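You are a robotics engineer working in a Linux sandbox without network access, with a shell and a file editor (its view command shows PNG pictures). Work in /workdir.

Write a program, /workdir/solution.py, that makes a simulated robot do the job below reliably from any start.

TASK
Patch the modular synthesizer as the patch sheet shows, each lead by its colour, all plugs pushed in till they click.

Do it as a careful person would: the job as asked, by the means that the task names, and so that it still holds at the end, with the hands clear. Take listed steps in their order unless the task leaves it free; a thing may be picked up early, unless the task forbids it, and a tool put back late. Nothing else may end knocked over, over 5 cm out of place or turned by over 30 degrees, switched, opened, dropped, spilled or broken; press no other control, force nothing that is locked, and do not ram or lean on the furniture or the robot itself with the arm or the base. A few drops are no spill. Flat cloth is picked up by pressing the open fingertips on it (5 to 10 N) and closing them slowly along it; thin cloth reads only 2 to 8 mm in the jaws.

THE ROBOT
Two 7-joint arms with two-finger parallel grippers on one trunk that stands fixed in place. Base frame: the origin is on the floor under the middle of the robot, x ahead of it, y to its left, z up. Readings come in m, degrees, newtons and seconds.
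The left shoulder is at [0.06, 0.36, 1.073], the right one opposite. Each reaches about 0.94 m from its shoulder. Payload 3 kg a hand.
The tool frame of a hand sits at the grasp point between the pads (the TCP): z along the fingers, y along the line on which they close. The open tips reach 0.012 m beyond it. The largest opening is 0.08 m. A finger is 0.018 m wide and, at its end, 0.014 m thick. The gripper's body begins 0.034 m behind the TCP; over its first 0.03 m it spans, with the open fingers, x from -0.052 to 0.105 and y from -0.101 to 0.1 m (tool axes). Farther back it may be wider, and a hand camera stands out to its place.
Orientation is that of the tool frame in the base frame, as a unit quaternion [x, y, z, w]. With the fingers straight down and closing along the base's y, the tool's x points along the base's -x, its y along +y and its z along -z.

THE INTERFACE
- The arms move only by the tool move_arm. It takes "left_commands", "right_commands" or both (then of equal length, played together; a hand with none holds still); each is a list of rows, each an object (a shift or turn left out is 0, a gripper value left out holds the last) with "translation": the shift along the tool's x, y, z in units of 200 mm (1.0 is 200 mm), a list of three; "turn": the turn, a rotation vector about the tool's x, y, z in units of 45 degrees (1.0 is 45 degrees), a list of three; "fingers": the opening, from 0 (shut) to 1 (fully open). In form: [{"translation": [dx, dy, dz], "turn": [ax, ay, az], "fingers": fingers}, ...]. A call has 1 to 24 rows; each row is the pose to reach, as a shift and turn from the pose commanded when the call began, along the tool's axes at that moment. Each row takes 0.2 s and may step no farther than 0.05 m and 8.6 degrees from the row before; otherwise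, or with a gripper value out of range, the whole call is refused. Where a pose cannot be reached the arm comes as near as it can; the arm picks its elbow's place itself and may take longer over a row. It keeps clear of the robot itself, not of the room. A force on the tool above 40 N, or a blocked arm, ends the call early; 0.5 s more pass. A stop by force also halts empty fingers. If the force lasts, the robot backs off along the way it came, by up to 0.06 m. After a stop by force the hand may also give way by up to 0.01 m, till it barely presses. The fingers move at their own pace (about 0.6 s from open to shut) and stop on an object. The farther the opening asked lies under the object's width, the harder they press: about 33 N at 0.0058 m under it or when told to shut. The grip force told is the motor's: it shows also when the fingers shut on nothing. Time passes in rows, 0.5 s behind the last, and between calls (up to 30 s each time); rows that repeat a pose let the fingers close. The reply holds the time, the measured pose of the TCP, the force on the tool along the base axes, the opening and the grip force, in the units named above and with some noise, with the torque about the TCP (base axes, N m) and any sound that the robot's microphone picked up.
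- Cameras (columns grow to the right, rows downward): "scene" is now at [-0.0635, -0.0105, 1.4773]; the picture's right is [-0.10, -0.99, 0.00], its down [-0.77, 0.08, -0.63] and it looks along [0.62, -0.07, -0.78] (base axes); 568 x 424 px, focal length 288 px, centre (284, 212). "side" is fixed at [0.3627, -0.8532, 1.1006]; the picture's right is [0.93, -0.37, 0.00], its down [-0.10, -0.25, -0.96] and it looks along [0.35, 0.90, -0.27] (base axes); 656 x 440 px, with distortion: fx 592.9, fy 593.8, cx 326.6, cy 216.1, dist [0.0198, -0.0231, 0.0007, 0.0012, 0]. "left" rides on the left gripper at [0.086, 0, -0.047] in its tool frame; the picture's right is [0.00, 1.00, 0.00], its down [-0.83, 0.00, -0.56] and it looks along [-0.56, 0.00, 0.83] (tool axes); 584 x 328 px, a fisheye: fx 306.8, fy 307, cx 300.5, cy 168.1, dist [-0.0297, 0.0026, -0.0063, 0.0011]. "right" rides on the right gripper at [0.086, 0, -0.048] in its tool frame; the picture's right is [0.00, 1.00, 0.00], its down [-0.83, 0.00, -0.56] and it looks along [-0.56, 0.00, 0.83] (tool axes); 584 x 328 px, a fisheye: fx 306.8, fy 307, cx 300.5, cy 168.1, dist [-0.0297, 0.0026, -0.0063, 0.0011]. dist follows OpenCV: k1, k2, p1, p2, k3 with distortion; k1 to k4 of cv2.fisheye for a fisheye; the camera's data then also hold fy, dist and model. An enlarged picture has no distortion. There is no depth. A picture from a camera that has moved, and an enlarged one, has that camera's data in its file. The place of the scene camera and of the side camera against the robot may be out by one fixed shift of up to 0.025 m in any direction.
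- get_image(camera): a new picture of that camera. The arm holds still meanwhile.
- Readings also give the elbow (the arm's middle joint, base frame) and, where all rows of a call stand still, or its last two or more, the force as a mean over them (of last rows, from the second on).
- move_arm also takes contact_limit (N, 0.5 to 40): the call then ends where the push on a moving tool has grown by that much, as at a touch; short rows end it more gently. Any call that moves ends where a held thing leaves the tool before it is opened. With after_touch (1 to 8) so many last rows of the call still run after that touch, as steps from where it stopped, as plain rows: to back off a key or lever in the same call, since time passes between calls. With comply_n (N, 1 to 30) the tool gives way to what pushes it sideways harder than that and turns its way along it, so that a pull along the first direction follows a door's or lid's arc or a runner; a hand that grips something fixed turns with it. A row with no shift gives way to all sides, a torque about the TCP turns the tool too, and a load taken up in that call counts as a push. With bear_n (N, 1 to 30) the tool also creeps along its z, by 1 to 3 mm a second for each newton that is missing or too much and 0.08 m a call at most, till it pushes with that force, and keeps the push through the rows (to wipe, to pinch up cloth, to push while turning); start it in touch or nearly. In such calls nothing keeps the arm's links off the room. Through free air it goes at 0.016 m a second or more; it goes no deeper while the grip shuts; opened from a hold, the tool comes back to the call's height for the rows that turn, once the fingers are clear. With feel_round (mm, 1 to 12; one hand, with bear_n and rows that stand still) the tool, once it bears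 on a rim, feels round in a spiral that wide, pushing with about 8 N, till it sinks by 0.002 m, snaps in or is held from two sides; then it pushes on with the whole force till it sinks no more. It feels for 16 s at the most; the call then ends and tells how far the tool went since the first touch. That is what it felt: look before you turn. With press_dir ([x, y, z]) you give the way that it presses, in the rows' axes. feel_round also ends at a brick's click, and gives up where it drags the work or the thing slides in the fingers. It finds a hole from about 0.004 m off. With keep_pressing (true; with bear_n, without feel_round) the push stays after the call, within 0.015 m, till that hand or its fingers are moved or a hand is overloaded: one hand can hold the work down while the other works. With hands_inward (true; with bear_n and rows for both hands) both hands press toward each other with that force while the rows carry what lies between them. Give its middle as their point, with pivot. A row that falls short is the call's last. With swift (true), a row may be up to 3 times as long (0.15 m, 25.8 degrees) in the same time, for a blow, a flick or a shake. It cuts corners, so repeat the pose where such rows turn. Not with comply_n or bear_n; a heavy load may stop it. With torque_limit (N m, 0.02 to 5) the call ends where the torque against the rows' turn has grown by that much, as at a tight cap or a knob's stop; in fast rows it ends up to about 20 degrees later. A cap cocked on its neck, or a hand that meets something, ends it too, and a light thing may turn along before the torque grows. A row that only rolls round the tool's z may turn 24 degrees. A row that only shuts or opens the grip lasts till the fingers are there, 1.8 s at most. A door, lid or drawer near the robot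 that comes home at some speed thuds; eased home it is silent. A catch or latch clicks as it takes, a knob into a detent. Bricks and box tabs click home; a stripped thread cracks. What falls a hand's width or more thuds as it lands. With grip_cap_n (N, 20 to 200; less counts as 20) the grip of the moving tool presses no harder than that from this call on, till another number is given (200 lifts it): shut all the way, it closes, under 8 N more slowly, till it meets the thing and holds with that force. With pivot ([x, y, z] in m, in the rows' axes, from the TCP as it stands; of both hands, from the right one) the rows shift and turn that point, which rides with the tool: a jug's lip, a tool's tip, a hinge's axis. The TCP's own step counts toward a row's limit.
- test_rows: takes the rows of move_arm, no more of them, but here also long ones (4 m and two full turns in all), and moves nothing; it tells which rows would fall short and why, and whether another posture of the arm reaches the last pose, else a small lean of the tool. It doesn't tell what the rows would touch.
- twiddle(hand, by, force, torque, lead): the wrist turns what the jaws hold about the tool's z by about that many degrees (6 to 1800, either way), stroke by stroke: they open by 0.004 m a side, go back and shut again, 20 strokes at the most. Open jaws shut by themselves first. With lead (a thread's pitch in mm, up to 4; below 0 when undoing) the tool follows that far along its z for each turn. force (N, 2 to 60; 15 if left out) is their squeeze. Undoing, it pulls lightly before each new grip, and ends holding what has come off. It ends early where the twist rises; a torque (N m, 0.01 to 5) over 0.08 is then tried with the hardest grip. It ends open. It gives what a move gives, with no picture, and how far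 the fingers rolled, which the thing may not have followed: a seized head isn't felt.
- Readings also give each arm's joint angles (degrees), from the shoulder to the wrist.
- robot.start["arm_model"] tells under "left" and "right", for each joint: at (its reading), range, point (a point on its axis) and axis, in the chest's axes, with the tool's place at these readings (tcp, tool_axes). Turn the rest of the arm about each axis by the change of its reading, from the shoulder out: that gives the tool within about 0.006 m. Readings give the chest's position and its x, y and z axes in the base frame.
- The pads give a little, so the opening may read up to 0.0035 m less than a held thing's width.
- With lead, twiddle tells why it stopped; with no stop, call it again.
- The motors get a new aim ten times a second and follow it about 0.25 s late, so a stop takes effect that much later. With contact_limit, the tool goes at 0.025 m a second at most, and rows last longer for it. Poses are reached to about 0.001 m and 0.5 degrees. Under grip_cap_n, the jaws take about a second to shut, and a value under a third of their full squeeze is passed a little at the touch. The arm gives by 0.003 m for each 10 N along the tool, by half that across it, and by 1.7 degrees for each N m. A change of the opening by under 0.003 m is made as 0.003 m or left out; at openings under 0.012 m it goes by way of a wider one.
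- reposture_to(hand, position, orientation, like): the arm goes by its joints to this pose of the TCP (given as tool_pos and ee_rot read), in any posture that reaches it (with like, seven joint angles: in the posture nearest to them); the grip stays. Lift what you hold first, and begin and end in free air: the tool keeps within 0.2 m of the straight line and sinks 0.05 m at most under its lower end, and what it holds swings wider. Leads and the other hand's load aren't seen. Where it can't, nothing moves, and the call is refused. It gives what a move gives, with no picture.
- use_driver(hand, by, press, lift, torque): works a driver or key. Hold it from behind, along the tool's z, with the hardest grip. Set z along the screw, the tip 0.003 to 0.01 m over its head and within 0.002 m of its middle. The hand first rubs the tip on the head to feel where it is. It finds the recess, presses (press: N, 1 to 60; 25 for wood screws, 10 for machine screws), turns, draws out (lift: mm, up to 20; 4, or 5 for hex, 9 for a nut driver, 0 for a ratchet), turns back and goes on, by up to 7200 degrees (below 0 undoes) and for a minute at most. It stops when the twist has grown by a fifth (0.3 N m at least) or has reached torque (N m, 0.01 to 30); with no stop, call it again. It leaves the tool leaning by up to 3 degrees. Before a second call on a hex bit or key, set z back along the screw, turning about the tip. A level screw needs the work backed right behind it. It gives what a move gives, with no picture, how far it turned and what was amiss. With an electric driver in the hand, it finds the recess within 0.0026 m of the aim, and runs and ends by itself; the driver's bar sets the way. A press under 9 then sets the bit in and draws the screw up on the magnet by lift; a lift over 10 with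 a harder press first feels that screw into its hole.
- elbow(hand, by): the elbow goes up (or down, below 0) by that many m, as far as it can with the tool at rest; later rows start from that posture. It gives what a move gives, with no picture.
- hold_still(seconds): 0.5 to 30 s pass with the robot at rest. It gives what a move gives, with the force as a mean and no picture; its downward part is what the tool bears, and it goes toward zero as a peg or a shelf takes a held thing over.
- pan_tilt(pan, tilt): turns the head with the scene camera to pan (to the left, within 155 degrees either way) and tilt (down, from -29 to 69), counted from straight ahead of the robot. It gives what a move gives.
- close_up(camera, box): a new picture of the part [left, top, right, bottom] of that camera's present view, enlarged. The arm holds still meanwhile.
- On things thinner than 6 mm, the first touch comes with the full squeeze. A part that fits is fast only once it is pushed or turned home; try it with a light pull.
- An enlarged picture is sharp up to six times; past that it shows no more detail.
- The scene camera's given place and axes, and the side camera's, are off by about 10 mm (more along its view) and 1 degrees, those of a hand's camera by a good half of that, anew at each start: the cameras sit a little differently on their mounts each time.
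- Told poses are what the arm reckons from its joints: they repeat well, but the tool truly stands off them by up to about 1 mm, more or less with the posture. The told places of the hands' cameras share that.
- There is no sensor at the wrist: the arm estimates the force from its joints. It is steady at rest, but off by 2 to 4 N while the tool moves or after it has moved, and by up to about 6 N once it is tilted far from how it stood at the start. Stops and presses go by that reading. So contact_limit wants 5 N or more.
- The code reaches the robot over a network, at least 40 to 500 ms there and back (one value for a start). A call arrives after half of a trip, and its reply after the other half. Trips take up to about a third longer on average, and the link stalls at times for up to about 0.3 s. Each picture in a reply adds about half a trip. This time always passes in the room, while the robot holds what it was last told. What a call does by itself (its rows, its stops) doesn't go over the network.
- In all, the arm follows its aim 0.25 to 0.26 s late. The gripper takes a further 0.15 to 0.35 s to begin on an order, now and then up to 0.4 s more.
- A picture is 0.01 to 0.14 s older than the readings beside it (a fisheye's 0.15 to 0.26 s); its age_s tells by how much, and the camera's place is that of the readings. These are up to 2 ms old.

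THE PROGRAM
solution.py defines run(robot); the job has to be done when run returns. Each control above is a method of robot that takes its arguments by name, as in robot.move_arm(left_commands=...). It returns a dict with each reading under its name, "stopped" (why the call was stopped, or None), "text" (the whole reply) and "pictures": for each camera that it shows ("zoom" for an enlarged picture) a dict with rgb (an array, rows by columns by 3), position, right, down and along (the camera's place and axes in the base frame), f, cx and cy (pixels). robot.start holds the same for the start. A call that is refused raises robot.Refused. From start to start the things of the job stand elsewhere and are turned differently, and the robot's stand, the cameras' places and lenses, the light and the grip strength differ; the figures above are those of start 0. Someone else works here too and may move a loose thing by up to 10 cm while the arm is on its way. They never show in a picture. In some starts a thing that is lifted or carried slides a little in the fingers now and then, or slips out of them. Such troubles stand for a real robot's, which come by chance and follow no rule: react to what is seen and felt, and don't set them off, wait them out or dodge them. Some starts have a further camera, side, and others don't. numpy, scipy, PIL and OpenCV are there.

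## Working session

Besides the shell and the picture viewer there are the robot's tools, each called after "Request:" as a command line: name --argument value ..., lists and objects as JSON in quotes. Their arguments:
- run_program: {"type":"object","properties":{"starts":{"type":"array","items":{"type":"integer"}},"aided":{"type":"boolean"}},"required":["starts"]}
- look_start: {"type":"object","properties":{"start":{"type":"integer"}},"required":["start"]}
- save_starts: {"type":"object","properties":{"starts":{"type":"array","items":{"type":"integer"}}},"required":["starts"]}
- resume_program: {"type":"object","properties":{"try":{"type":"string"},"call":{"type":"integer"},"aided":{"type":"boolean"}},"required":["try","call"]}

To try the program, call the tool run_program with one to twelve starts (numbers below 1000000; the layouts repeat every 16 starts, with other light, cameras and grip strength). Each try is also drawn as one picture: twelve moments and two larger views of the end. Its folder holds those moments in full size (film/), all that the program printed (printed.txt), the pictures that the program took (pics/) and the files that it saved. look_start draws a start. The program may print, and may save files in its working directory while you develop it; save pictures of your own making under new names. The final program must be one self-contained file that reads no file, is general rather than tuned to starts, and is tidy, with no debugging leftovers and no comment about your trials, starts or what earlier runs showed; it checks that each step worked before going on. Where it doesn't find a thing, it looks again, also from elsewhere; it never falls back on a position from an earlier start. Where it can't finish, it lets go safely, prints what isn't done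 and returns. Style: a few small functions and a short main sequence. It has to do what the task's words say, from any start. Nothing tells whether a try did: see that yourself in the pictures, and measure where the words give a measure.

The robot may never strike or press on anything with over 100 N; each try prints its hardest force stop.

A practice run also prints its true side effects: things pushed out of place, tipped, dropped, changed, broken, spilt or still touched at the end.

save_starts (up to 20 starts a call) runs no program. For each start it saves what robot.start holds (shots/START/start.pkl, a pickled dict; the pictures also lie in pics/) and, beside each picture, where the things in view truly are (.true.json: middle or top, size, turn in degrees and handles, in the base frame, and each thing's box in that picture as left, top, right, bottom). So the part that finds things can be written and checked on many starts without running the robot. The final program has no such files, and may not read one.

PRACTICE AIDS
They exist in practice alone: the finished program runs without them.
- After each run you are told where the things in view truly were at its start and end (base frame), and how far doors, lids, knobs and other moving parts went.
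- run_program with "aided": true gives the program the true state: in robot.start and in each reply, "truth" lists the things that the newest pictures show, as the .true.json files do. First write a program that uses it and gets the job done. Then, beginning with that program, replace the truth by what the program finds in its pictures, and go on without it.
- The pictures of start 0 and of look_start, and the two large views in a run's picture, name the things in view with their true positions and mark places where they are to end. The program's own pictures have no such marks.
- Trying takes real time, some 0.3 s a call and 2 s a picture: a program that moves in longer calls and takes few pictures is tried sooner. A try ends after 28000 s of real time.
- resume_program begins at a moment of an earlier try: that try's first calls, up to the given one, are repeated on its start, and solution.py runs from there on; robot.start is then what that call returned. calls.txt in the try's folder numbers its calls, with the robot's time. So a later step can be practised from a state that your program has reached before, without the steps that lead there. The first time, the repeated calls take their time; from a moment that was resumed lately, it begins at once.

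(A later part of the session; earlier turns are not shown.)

```bash
cd /workdir && sed -n 700,1324p solution.py
```

```text
            continue
        for hand, mount in zip(bench.hands, mounts):
            hand.mount = mount
        for view, mount in zip(sheet_views, mounts):
            bench.sheet, bench.patch = read_sheet(view.mounted(mount), bench.panel)
            if bench.patch:
                return
    raise Trouble('the jacks or the patch sheet did not show well enough')


def apart(panel, other):
    ends = [[0, 0, 0], [0.38, 0, 0]]
    return np.linalg.norm((panel(ends) - other(ends))[:, :2], axis=1).max()


def track_panel(bench):
    """Measures the synthesizer's pose anew, as it may have been moved."""
    rough, pictures = locate_panel(bench), []
    if apart(rough, bench.panel) > 0.012:
        bench.panel = Pose([*rough.origin[:2], bench.panel.origin[2]], rough.axes)
    for index, hand in enumerate(bench.hands):
        bench.other(hand).park()
        middle = bench.panel([0.19 - 0.13 * hand.side, -0.018, 0])
        if hand.aim(middle, bench.facing(0, 10), 0.24):
            pictures.append((index, hand.zoom(middle, 120)))
    _, panel, counts, errors = calibrate(pictures, bench.panel, bench.free_jacks, doubt=0.016, leeway=0.002)
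    if sum(counts) > 2 and np.percentile(np.abs(errors), 90) < 1.5 and apart(panel, bench.panel) > 0.002:
        bench.panel = panel


# ---------------------------------------------------------------- a plug in the fingers

def in_fingers(shoulder, lean):
    """A plug's pose in the tool frame, its pin leaning from the fingers toward the camera."""
    return Pose([shoulder[0], 0, shoulder[2]], Rotation.from_euler('y', lean - 90, degrees=True).as_matrix())


def lean_of(held):
    return np.degrees(np.arctan2(held.axes[0, 0], held.axes[2, 0]))


# The grip for plugging in: the lean lets the cable out past the palm.
PLUGGING_GRIP = in_fingers([0.0096, 0, 0.0193], 25)


def upright(bench, held, tip, yaw=0):
    """The tool pose that holds the plug upright with its tip at a place (panel frame)."""
    angles = bench.facing(yaw, lean_of(held))
    return bench.panel(tip) - frame(angles) @ held([PIN, 0, 0]), angles


def holds_plug(hand):
    return 0.008 < hand.width < 0.0128 and not hand.reply['stopped']  # a stop halts empty fingers at any width


def check_hold(hand):
    if not holds_plug(hand):
        raise Trouble('the plug is not in the fingers')


def carry(hand, stops, step=0.03, **options):
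    if not hand.follow(stops, step=step, pause=2, **options):
        raise Trouble('the plug did not get there')
    check_hold(hand)


def clear_of_fingers(points, eye):
    """Which points (tool frame) the fingers do not hide from an eye."""
    rays = points + np.linspace(0, 0.3, 12)[:, None, None] * (eye - points)
    return ~np.any((np.abs(rays[..., 0]) < 0.01) & (np.abs(rays[..., 1]) < 0.021) & (rays[..., 2] < 0.013), 0)


def fit_held(views, colour, held, width, pin_shows=True):
    """One view only follows a slide along the plug; two give the whole pose."""
    across = unit(np.cross(held.axes[:, 0], [0, 1, 0]))
    leeway = 1 if len(views) == 1 else 6

    def expected(plug):
        shift = plug.origin - held.origin
        thickness = np.ptp(plug(PLUG_PARTS[0][:24])[:, 1])
        return np.r_[shift / 0.004, shift @ across / 0.0005 / leeway,
                     plug([-0.014, 0, 0])[1] / 0.001, plug.axes[1, 0] / 0.03,
                     (lean_of(plug) - lean_of(held)) / 1.5 / leeway, (thickness - 0.0007 - width) / 0.0003]

    def shows(points, eye):
        return clear_of_fingers(points, eye) & (pin_shows | (np.linalg.norm(held.local(points)[:, 1:], axis=1) > 0.003))

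    rolls = (0, -0.45, 0.45) if len(views) > 1 else (0,)
    fits = [fit_plug(views, colour, held.nudged([0, 0, 0], [roll, 0, 0]), expected, shows) for roll in rolls]
    return max(fits, key=lambda fit: fit[1])


def measure_held(hand, colour, held, helper=None, pin_shows=True):
    """The held plug's pose in the tool frame, as this hand's camera and the helper's show it."""
    tool, views = hand.tool, []
    for looker, half in ((hand, 50), (helper, 40))[:2 if helper else 1]:
        view = looker.zoom(tool(held([0.002, 0, 0])), half)
        views.append(View(view.rgb, Pose(tool.local(view.pose.origin), tool.axes.T @ view.pose.axes), view.data))
    if not helper:  # the camera's told place in the tool frame varies with the posture
        held = Pose(held.origin + np.clip(views[0].pose.origin - hand.lens, -0.0015, 0.0015), held.axes)
    hand.lens = views[0].pose.origin
    return fit_held(views, colour, held, min(hand.width, hand.thickness), pin_shows)[0]


# ---------------------------------------------------------------- picking up

def strain(hand, position, angles):
    """A cost that grows as the arm nears its full stretch."""
    stretch = hand.stretch(position, angles)
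    return 60 * max(0, stretch - 0.6) + 40 * (stretch > 0.695)


def jack_strain(bench, hand, name):
    return strain(hand, *upright(bench, PLUGGING_GRIP, JACKS[name] + [0, 0.03, 0]))


def overlap(clutter, position, axes):
    """How far the open fingers have to stay back from a pose, not to land on a lead."""
    under = Pose(position, axes).local(clutter)
    under = under[(np.abs(under[:, 0]) < 0.0105) & (np.abs(under[:, 1]) < 0.026)]
    return max(0, 0.0125 - np.sort(np.r_[under[:, 2], [1] * 4])[3])


def headroom(bench, position, axes):
    """The hand's least distance from the bench and from what stands on it."""
    body, fingers = Pose(position, axes)(HAND), Pose(position + 0.008 * UP, axes)(FINGERS)
    return min(bench.clearance(body), body[:, 2].min() - bench.level, bench.clearance(fingers) + 0.003)


def grasps(bench, hand, plug, clutter):
    """Costs and ways (position, angles, place to land) in which the hand can take a lying plug.

    The fingers may land ahead of the pin and slide back, to push a plug that lies close by aside.
    """
    pitch, forward = np.degrees(np.arcsin(plug.axes[2, 0])), unit(plug.axes[:, 0] * [1, 1, 0])
    yaw = (plug.heading * hand.side - 180 + 215) % 360 - 215
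    clutter = clutter[np.linalg.norm(clutter - plug.origin, axis=1) < 0.06]
    tilt_costs, found = {-15: 0, -28: 1, -2: 1.5, -40: 3, 10: 4}, []
    places = ((0.0125, 0), (0.017, 0), (0.008, 0), (0.017, 0.045), (0.017, 0.06))
    for tilt, roll, skew, (along, slide) in product(tilt_costs, (0, -9, 9, -17, 17), (0, -12, 12, -24, 24), places):
        angles = np.array([(yaw + skew) * hand.side, tilt - np.clip(pitch, -15, 15), roll])
        axes, middle = frame(angles), plug([-along, 0, 0])
        position = middle - axes @ [0, 0, 0.0065]
        position[2] = max(bench.level + 0.001, middle[2] - PLUG_RADIUS) - (FINGERS * [1, 0.85, 1] @ axes.T)[:, 2].min()
        if max(hand.stretch(position + ahead * forward, angles) for ahead in {0, slide}) > 0.705:
            continue
        lift = max(overlap(clutter, position + ahead * forward, axes) for ahead in {slide, max(0, slide - PIN)})
        position = position - lift * axes[:, 2]
        room = min(headroom(bench, position + ahead * forward, axes) for ahead in {0, slide})
        shallow = max(0, (middle - position) @ axes[:, 2] - 0.009)
        askew = tilt_costs[tilt] + (roll / 7) ** 2 + (skew / 10) ** 2 + abs(along - 0.0125) * 400
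        awkward = max(0, yaw + skew - 105) / 6 + max(0, -40 - yaw - skew) / 20 + min(strain(hand, position, angles), 8)
        cramped = max(0, 0.012 - room) * 400 + lift * 500 + shallow * 1000 + 20 * (shallow > 0.004) + slide * 120
        if room > 0.003:
            found.append((askew + awkward + cramped, position, angles, position + slide * forward))
    return sorted(found, key=lambda item: item[0])


def choose_grasp(bench, hands, view, plugs, name):
    """The cheapest way (hand, plug, position, angles, place to land) to take one of the plugs for a jack."""
    options = []
    for rank, plug in enumerate(plugs):
        clutter = bench.clutter(view, plug=plug)
        options += [(cost + 0.5 * rank + jack_strain(bench, hand, name), hand, plug, *way)
                    for hand in hands for cost, *way in grasps(bench, hand, plug, clutter)[:10]]
    for cost, hand, plug, position, angles, landing in sorted(options, key=lambda item: item[0]):
        bench.other(hand).park()
        if hand.reaches([(position + 0.12 * UP, angles), (landing, angles), (position, angles)]):
            return hand, plug, position, angles, landing
    raise OutOfReach('there is no way to take the plug')


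def search(bench, colour, near, spurned):
    """Looks from above, first near a place along the panel; yields views and the loose plugs in them."""
    side = bench.nearer(near).side
    for x, y in ((near, -0.16), (bench.ahead - 0.33 * side, -0.1), (bench.ahead + 0.33 * side, -0.1),
                 (bench.ahead, -0.2), (near, -0.19)):
        hand = bench.nearer(x)
        bench.other(hand).park()
        hand.transit(bench.panel([x, y, 0.22]), bench.facing(0, 3))
        hand.move(hand.position, opening=0, pause=1)
        view = hand.look()
        score, seen = find_panel(view)
        if score > 0.6 and apart(seen, bench.panel) > 0.018:
            track_panel(bench)
        plugs = [(score, plug) for score, plug in bench.loose_plugs(view, colour)
                 if all(np.linalg.norm(plug.origin - place) > 0.02 for place in spurned)]
        if plugs and plugs[0][0] > 0.72:
            bench.litter = bench.clutter(view, set(COLOURS) - {colour})
            yield view, [plug for score, plug in plugs[:2] if score > max(0.72, plugs[0][0] - 0.15)]


def measure_lying(views, colour, guess):
    """A lying plug's pose and the quality of the fit; its squarish barrel may lie on a corner."""
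    def expected(plug):
        return [(plug([-0.012, 0, 0])[2] - guess([-0.012, 0, 0])[2]) / 0.006, plug.axes[2, 0] / 0.15, plug.axes[2, 1]]

    fits = [fit_plug(views, colour, guess.nudged([0, 0, 0], [roll, 0, 0]), expected) for roll in (0, 0.6)]
    return max(fits, key=lambda fit: fit[1])


def look_closely(bench, hand, colour, plug, position, angles):
    """The plug's pose from two views on the way down to it, and the last view.

    Two cables side by side look much like a barrel, but have no bare pin ahead.
    """
    views, across = [], frame(angles)[:, 1]
    for offset in (0.13 * UP + 0.04 * across * np.sign(across @ (hand.shoulder - position)), 0.07 * UP):
        if not hand.move(position + offset, angles, opening=0.02, pause=2):
            raise OutOfReach('the way to the plug is blocked')
        views.append(hand.zoom(plug([-0.01, 0, 0]), 75))
        if len(views) == 1:
            plug = next((seen for _, seen in bench.loose_plugs(views[0], colour)
                         if np.linalg.norm(seen.origin - plug.origin) < 0.03), plug)
        plug, quality = measure_lying(views, colour, plug)
    cable = views[1].flatten(plug, [0.004, -0.007], [PIN, 0.007], 0.001, tint(views[1].rgb, colour)).mean()
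    if quality - cable / 2 < 0.35 or plug([-BARREL / 2, 0, 0])[2] < bench.level - 0.006:
        raise OutOfReach('the plug does not lie where it was seen')
    return plug, views[1]


def land(hand, position, angles):
    """Lowers the open fingers to the bench."""
    hand.follow([(position + 0.07 * UP, angles), (position + 0.014 * UP, angles)], step=0.03, pause=1)
    if not hand.move(position, step=0.004, contact_limit=8):
        hand.move(hand.position + 0.0015 * UP)
    if hand.tool.origin[2] - position[2] > 0.0065:
        raise Trouble('the fingers landed on something')


def slide_to(hand, position):
    """Slides the open fingers back along a lying plug; where they catch, they go on a little higher."""
    for _ in range(3):
        if hand.move([*position[:2], hand.position[2]], step=0.004, pause=1, contact_limit=10):
            return
        hand.move(hand.position + 0.002 * UP)


def take(hand, plug, position, angles, landing):
    """Takes a plug by its barrel, pin toward the camera; gives its pose in the tool frame.

    A plug that the fingers slid to has been pushed along, so it is only lifted, to be laid out anew.
    """
    land(hand, landing, angles)
    sliding = not np.allclose(landing, position)
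    if sliding:
        slide_to(hand, position)
    hand.grip(0)
    if sliding or not holds_plug(hand):
        hand.move(hand.position + (0.1 if sliding else 0.012) * UP, step=0.02)
        raise Trouble('the plug has to be taken anew')
    pin = hand.tool.axes.T @ plug.axes[:, 0]
    return in_fingers(hand.tool.local(plug.origin), np.degrees(np.arctan2(pin[0], pin[2])))


def cable_stretches(points, plug):
    """A few poses on the cable some way from a plug, other ones each time; they are taken as a barrel would be."""
    distances, stretches = np.linalg.norm(points - plug.origin, axis=1), []
    for point in np.random.permutation(points[(distances > 0.045) & (distances < 0.12)])[:4]:
        near = points[np.linalg.norm(points - point, axis=1) < 0.015]
        x, y = np.linalg.svd(near[:, :2] - near[:, :2].mean(0))[2][0]
        stretches += [Pose.level(near.mean(0), np.degrees(np.arctan2(y, x)) + turn).nudged([BARREL / 2, 0, 0])
                      for turn in (0, 180)]
    return stretches


def lay_out(bench, colour, name, view, plug):
    """Lifts a lead that lies in a heap by its cable and trails it down in front of the synthesizer."""
    stretches = cable_stretches(bench.clutter(view, [colour]), plug)
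    hand, _, position, angles, _ = choose_grasp(bench, bench.hands, view, stretches, name)
    hand.move(position + 0.13 * UP, angles, opening=0.024)
    land(hand, position, angles)
    if hand.grip(0) > 0.001:
        high, low = (bench.panel([bench.ahead + x * hand.side, -0.17, z]) for x, z in ((0.08, 0.12), (-0.08, -0.03)))
        hand.follow([(hand.position + 0.15 * UP, None), (high, bench.facing(0, -15)), (low, None)],
                    step=0.02, contact_limit=12)


def pick_up(bench, colour, name, near):
    """Finds and takes a loose plug of the colour for a jack; gives the hand and the plug's pose in it."""
    spurned, sightings = [], []
    for view, plugs in search(bench, colour, near, spurned):
        sightings.append((view, plugs[0]))
        hand = None
        try:
            hand, plug, position, angles, _ = choose_grasp(bench, bench.hands, view, plugs, name)
            plug, view = look_closely(bench, hand, colour, plug, position, angles)
            return hand, take(*choose_grasp(bench, [hand], view, [plug], name))
        except OutOfReach:
            if hand:
                spurned.append(plug.origin)
                hand.park()
    if sightings and bench.ends(colour)[0] not in bench.plugged:
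        lay_out(bench, colour, name, *sightings[0])
    raise OutOfReach(f'no loose {colour} plug can be taken')


# ---------------------------------------------------------------- regripping

def regrip(bench, hand, colour, held, station):
    """Lets the other hand hold the pin while this one takes the barrel along its fingers."""
    helper, rise = bench.other(hand), 15
    angles = bench.facing(90 * hand.side, lean_of(held) - 90 - rise)
< truncated lines 304-326 >
...ation - 0.06 * inward, None), (vantage, None)], pause=2)
    plug = Pose(hand.tool.local(plug.origin), hand.tool.axes.T @ plug.axes)
    held = measure_held(hand, colour, plug, helper)
    helper.park()
    carry(hand, [(hand.position - 0.02 * frame(hand.angles)[:, 2], bench.facing(60 * hand.side, -10))], 0.02)
    return held


def bring_first(bench, hand, colour, held, jack):
    """Brings a lead's first plug over its jack, the other laid in front; gives the grip and the side it lies on."""
    offsets = np.outer([0.06, 0.075, 0.045, 0.09, 0.105], [1, -1]).ravel()
    spot = bench.free_spot(jack[0] + offsets * np.sign(bench.ahead - jack[0]))
    side = np.sign(spot - jack[0])
    carry(hand, [(hand.position + 0.15 * UP, None),
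                 (bench.panel([bench.panel.local(hand.position)[0], -0.17, 0.28]), bench.facing(75 * hand.side, -25))])
    station = bench.panel([np.clip(jack[0], bench.ahead - 0.1, bench.ahead + 0.1), -0.19, 0.28])
    held = regrip(bench, hand, colour, held, station)
    spot += 0.35 * (spot - jack[0])
    tips = [[spot, -0.25, 0.27], [spot, -0.25, 0.19], jack + [0.02 * side, -0.06, 0.1], jack + [0, 0, 0.04]]
    carry(hand, [upright(bench, held, tip, yaw * side) for tip, yaw in zip(tips, (0, 0, -25, -25))], 0.02)
    return held, -25 * side


def bring_second(bench, hand, colour, held, jack, anchor):
    """Brings a lead's second plug over its jack, the slack laid behind.

    A plug that lay on the far side of the first goes round behind that, or its cable would wind round it.
    """
    way = np.sign(jack[0] - anchor[0])
    far_side = (bench.panel.local(hand.position)[0] - anchor[0]) * way < 0
    aside = np.clip(0.3 * (bench.ahead - anchor[0]) * hand.side - 0.015, 0.03, 0.07) * hand.side
    carry(hand, [(hand.position + 0.1 * UP, None)])
    held = regrip(bench, hand, colour, held, bench.panel([anchor[0] + aside, -0.15, 0.12]))
    stops = [upright(bench, held, anchor + [-0.015 * way, y, 0.13], 35 * way) for y in (-0.06, 0.025)]
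    if not far_side or hand.stretch(*stops[1]) > 0.7:
        stops = [upright(bench, held, jack + [0, -0.05, 0.12])]
    stops += [upright(bench, held, jack + tip) for tip in ([0, 0.05, 0.12], [0, 0.045, 0.05], [0, 0, 0.04])]
    carry(hand, stops, 0.02)
    return held, 0


# ---------------------------------------------------------------- plugging in

# Where to feel for the hole, in mm to the side of and behind its expected place.
POKES = [(0, 0), (0, -1.5), (0, 1.5), (0, -3), (1.3, -0.7), (-1.3, -0.7), (1.3, 0.9), (-1.3, 0.9), (0, 3)]


def sight_jack(bench, hand, name):
    """The jack's place (panel frame) as this hand's camera sees it and its neighbours from close by."""
    view = hand.zoom(bench.panel(JACKS[name]), 110)
    spotted = spot_jacks(view, bench.panel, 0.004, bench.free_jacks)

    def errors(shift):
        return np.r_[jack_errors(view, bench.panel.nudged(shift), spotted).ravel(), shift / [0.01, 0.01, 0.003]]

    shift = least_squares(errors, np.zeros(3), x_scale=0.001, loss='cauchy', f_scale=0.2).x
    return JACKS[name] + shift


def sweep(bench, hand, held, jack, yaw, way):
    """Draws the pin across the jack to push a cable off it."""
    def stop(distance, height):
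        for share in (1, 0.8, 0.6, 0.4):
            position, angles = upright(bench, held, jack + [*np.multiply(way, distance * share), height], yaw)
            if bench.clearance(Pose(position, frame(angles))(FINGERS * [1, 0.8, 1])) > 0:
                break
        return position, angles

    carry(hand, [stop(-0.018, 0.05), stop(-0.018, 0.012)], 0.02)
    carry(hand, [stop(-0.018, 0.001), stop(0.006, 0.001), stop(0.009, -0.0005), stop(0.018, -0.0005),
                 stop(0.012, 0.006), stop(0, 0.006)], 0.004)


def find_hole(bench, hand, colour, held, jack, yaw):
    """Pokes round the jack till the pin sinks; gives the grip and the tool's place for the tip at the hole's mouth."""
    bias = np.median(hand.misses, 0) if hand.misses else np.zeros(3)
    for across, back in POKES:
        held = measure_held(hand, colour, held)
        turned = Pose.level(jack, yaw)
        mouth, angles = upright(bench, held, turned(bias + np.array([across, back, 0]) / 1000), yaw)
        hand.move(mouth + 0.003 * UP, angles, step=0.02, pause=1)
        for push, least in ((0.005, 0.0012), (0.009, 0.0042)):
            hand.move(mouth - push * UP, step=0.003, pressing=True)
            tip = turned.local(bench.panel.local(hand.tool(held([PIN, 0, 0]))))
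            if -tip[2] < least:
                break
        else:
            hand.misses.append(tip * [1, 1, 0])
            return held, np.r_[hand.tool.origin[:2], mouth[2]]
        hand.move(mouth + 0.012 * UP, pause=1)
        check_hold(hand)
    return held, None


def push_home(bench, hand, colour, held, jack, mouth):
    """Pushes till the plug clicks and stays seated when let go; between pushes it may align itself in the hole."""
    slant = -0.15 * unit((mouth - hand.shoulder) * [1, 1, 0]) - UP  # the arm gives up and outward
    hand.clicked = False
    for beyond in (0.012, 0.014, 0.017):
        hand.follow([(mouth - 0.01 * UP, None), (mouth - 0.01 * UP + beyond * slant, None)], step=0.003, pressing=True)
        hand.move(hand.tool.origin - 0.0005 * UP, pressing=True, pause=1)
        if hand.clicked:
            hand.grip(0.018)
        shoulder = hand.tool(measure_held(hand, colour, held, pin_shows=False).origin)
        gap = (bench.panel.local(shoulder) - jack)[2]
        if hand.clicked and gap < 0.0012:
            return True
        if not hand.clicked and gap > 0.009:
            break
        hand.grip(0.016)
        hand.move(hand.position + np.clip(shoulder - hand.tool(held.origin), 0, 0.008)[2] * UP)
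        hand.grip(0)
        check_hold(hand)
        mouth = np.r_[hand.tool.origin[:2], mouth[2]]
    return False


def lead_across(bench, hand, name):
    """The colour of the cable that covers most of a jack, or None."""
    view, plane = hand.zoom(bench.panel(JACKS[name]), 60), bench.panel.nudged(JACKS[name] + 0.003 * UP)
    cables = {colour: blacked_out(view, tint(view.rgb, colour), bench.standing_plugs()) for colour in COLOURS}
    shares = {colour: view.flatten(plane, [-0.009] * 2, [0.009] * 2, 0.0005, image).mean()
              for colour, image in cables.items()}
    return max(shares, key=shares.get) if max(shares.values()) > 0.08 else None


def insert(bench, hand, colour, held, name, yaw):
    """Seats the plug that hovers over the jack; where a cable lies in the way, sweeps it off."""
    aside = np.sign(yaw) or hand.side
    for way, turn in ((None, yaw), ((0, 1), 1.5 * yaw), ((aside, 0), -30 * aside), ((0, -1), 30 * aside)):
        if not hand.move(*upright(bench, held, JACKS[name] + [0, 0, 0.04], turn), step=0.02, pause=2):
            continue
        jack = sight_jack(bench, hand, name)
        if way:
            held = measure_held(hand, colour, held)
            sweep(bench, hand, held, jack, turn, way)
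        held, mouth = find_hole(bench, hand, colour, held, jack, turn)
        if mouth is not None and push_home(bench, hand, colour, held, jack, mouth):
            bench.plugged[name] = 0
            return hand.withdraw([(hand.position - 0.04 * frame(hand.angles)[:, 2], None),
                                  (hand.position + bench.panel.axes @ [0, -0.04, 0.11], None)])
        carry(hand, [(hand.position + 0.03 * UP, None)], 0.005)
        if mouth is None and way:
            break
    other = lead_across(bench, hand, name)
    raise Trouble('the plug did not go in') if other in (None, colour) else Crossed(other, name)


# ---------------------------------------------------------------- checking and recovering

def review(bench, colours):
    """Looks at these leads' jacks from several sides and notes which are empty and how high the plugs stand."""
    wanted = {name: colour for colour in colours for name in bench.patch[colour]}
    heights = {}
    for yaw, name in product((0, 35, -35, 18, -18), sorted(wanted, key=lambda name: JACKS[name][0])):
        if name in heights and not SEATED / 2 < median_low(heights[name]) < np.inf:
            continue
        hand, point = bench.nearer(JACKS[name][0]), bench.panel(JACKS[name] + [0.02, 0, 0.008])
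        bench.other(hand).park()
        if hand.position[2] < bench.level + 0.15 or np.linalg.norm(hand.position - point) > 0.25:
            hand.move(point + bench.panel.axes @ [0, -0.1, 0.18], bench.facing(0, 20), opening=0)
        if hand.aim(point, bench.facing(yaw, 20), 0.23):
            view = hand.zoom(point, 80)
            found = {other: standing_height(view, bench.panel(JACKS[other]), wanted[other])
                     for other in wanted if view.sees(bench.panel(JACKS[other]), 40)}
            found.update(dict.fromkeys(spot_jacks(view, bench.panel, 0.002, wanted), np.inf))
            for other in found:
                if found[other] is not None:
                    heights.setdefault(other, []).append(found[other])
    for name, seen in heights.items():
        if name in bench.plugged and max(seen) < np.inf:
            seen.append(bench.plugged[name])  # one odd look does not outweigh a click
        bench.plugged[name] = median_low(seen)
    bench.plugged = {name: height for name, height in bench.plugged.items() if height < np.inf}


def unplug(bench, colour, name):
    """Pulls out the plug that stands in a jack; gives the hand and the plug's pose in it."""
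    hand = bench.nearer(JACKS[name][0])
    position, angles = upright(bench, PLUGGING_GRIP, JACKS[name] + [0, 0, bench.plugged[name] - PIN])
    bench.other(hand).park()
    hand.move(position + bench.panel.axes @ [0, -0.04, 0.13], angles, opening=0.021)
    if not hand.follow([(position - 0.04 * frame(angles)[:, 2], None), (position, None)], step=0.02, contact_limit=9):
        raise Trouble('the fingers landed on something')
    hand.grip(0)
    check_hold(hand)
    del bench.plugged[name]
    carry(hand, [(hand.position + 0.035 * UP, None)], 0.003)
    return hand, measure_held(hand, colour, PLUGGING_GRIP)


def let_go(bench, near):
    """Lays down what a hand holds in front of the synthesizer and takes both hands away."""
    holders = sorted((hand for hand in bench.hands if 0.001 < hand.width < 0.016), key=lambda hand: hand.width)[-1:]
    for hand in sorted(bench.hands, key=lambda hand: hand in holders):
        if hand in holders and hand.position[2] > bench.level + 0.03:
            along = bench.free_spot(near + np.array([0, 0.03, -0.03, 0.06, -0.06]))
            spot = bench.panel([along, -0.16, CASE[0, 2] + 0.03])
            hand.follow([(hand.position + 0.04 * UP, None), (spot + 0.15 * UP, bench.facing(0, -15)), (spot, None)],
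                        step=0.02, contact_limit=12)
            hand.grip(0.06)
        if np.linalg.norm(hand.position - hand.home) > 0.01:
            hand.grip(max(hand.width, 0.021))
            back = hand.position - 0.06 * frame(hand.angles)[:, 2]
            if abs(hand.angles[1]) > 50:
                hand.withdraw([(back, None)])
            else:
                hand.withdraw([(back, None), (np.r_[back[:2], max(back[2], 1.0)], None), (hand.home, [0, 0, 0])])
            hand.park()


def make_way(bench, colour, name):
    """Lays down the inner end of a lead that crosses a jack, to be plugged in again afterwards."""
    outer, inner = bench.ends(colour)
    if not bench.open_ends(colour):
        unplug(bench, colour, inner)
        let_go(bench, JACKS[outer][0] + 0.03 * np.sign(JACKS[outer][0] - JACKS[name][0]))


def plug_in(bench, colour, afresh):
    """Plugs in one more end of a lead; `afresh` pulls out the end that is in, to lay the other anew."""
    for name in bench.open_ends(colour):
        if name in bench.plugged:
            hand, held = unplug(bench, colour, name)
            return insert(bench, hand, colour, held, name, 0)
    first, second = bench.ends(colour)
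    anchored = first in bench.plugged and not afresh
    name = second if anchored else first
    if first in bench.plugged and afresh:
        hand, held = unplug(bench, colour, first)
    else:
        near = JACKS[first][0] if anchored else 0.19 + 0.22 * np.sign(JACKS[first][0] - 0.2)
        hand, held = pick_up(bench, colour, name, near)
    if jack_strain(bench, hand, name) > 20:
        carry(hand, [(hand.position + 0.1 * UP, None)])
        raise Trouble('the lead has to go over to the other hand')
    if anchored:
        held, yaw = bring_second(bench, hand, colour, held, JACKS[name], JACKS[first])
    else:
        held, yaw = bring_first(bench, hand, colour, held, JACKS[name])
    insert(bench, hand, colour, held, name, yaw)


def patch_lead(bench, colour, faults):
    """Plugs in both ends of a lead; after a trouble, lets go, looks at what is in and tries again."""
    last = None
    for _ in range(7):
        try:
            if isinstance(last, Crossed):
                make_way(bench, *last.args)
            plug_in(bench, colour, isinstance(last, OutOfReach))
            last = None
            if not bench.open_ends(colour):
                review(bench, [colour])
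        except faults as trouble:
            last, anchors = trouble, [JACKS[name][0] for name in bench.patch[colour] if name in bench.plugged]
            let_go(bench, np.clip(bench.ahead, anchors[0] - 0.04, anchors[0] + 0.04) if anchors else bench.ahead)
            with suppress(*faults):
                track_panel(bench)
                review(bench, [colour])
        if not bench.open_ends(colour):
            return


def patch_all(bench, faults):
    """Back row first and from the middle outward, so that no lead covers a jack still needed."""
    def rank(colour):
        first, second = (JACKS[name] for name in bench.patch[colour])
        return turns[colour] // 2, -first[1] - second[1], abs(first[0] + second[0] - CASE[:, 0].sum())

    turns = dict.fromkeys(bench.patch, 0)
    while (waiting := list(filter(bench.open_ends, bench.patch))) and sum(turns.values()) < 2 * len(turns):
        colour = min(waiting, key=rank)
        turns[colour] += 1
        patch_lead(bench, colour, faults)
        if not any(map(bench.open_ends, bench.patch)):
            review(bench, bench.patch)


def outcome(bench):
    if not bench.patch:
        return 'Not done: the whole patch'
    missing = [f'{colour} to {name}' for colour in bench.patch for name in bench.open_ends(colour)]
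    return 'Not done: ' + ', '.join(missing) if missing else 'All plugs are in.'


def run(robot):
    bench = Bench(robot)
    faults = (Trouble, robot.Refused, ValueError, cv2.error)  # the last two: a fit to a poor picture
    try:
        survey(bench)
        patch_all(bench, faults)
    except faults as trouble:
        print('Stopped:', trouble)
        with suppress(*faults):
            let_go(bench, bench.ahead if bench.panel else 0)
    for hand in bench.hands:
        hand.grip(0.08)
        hand.park()
    print(outcome(bench))
```

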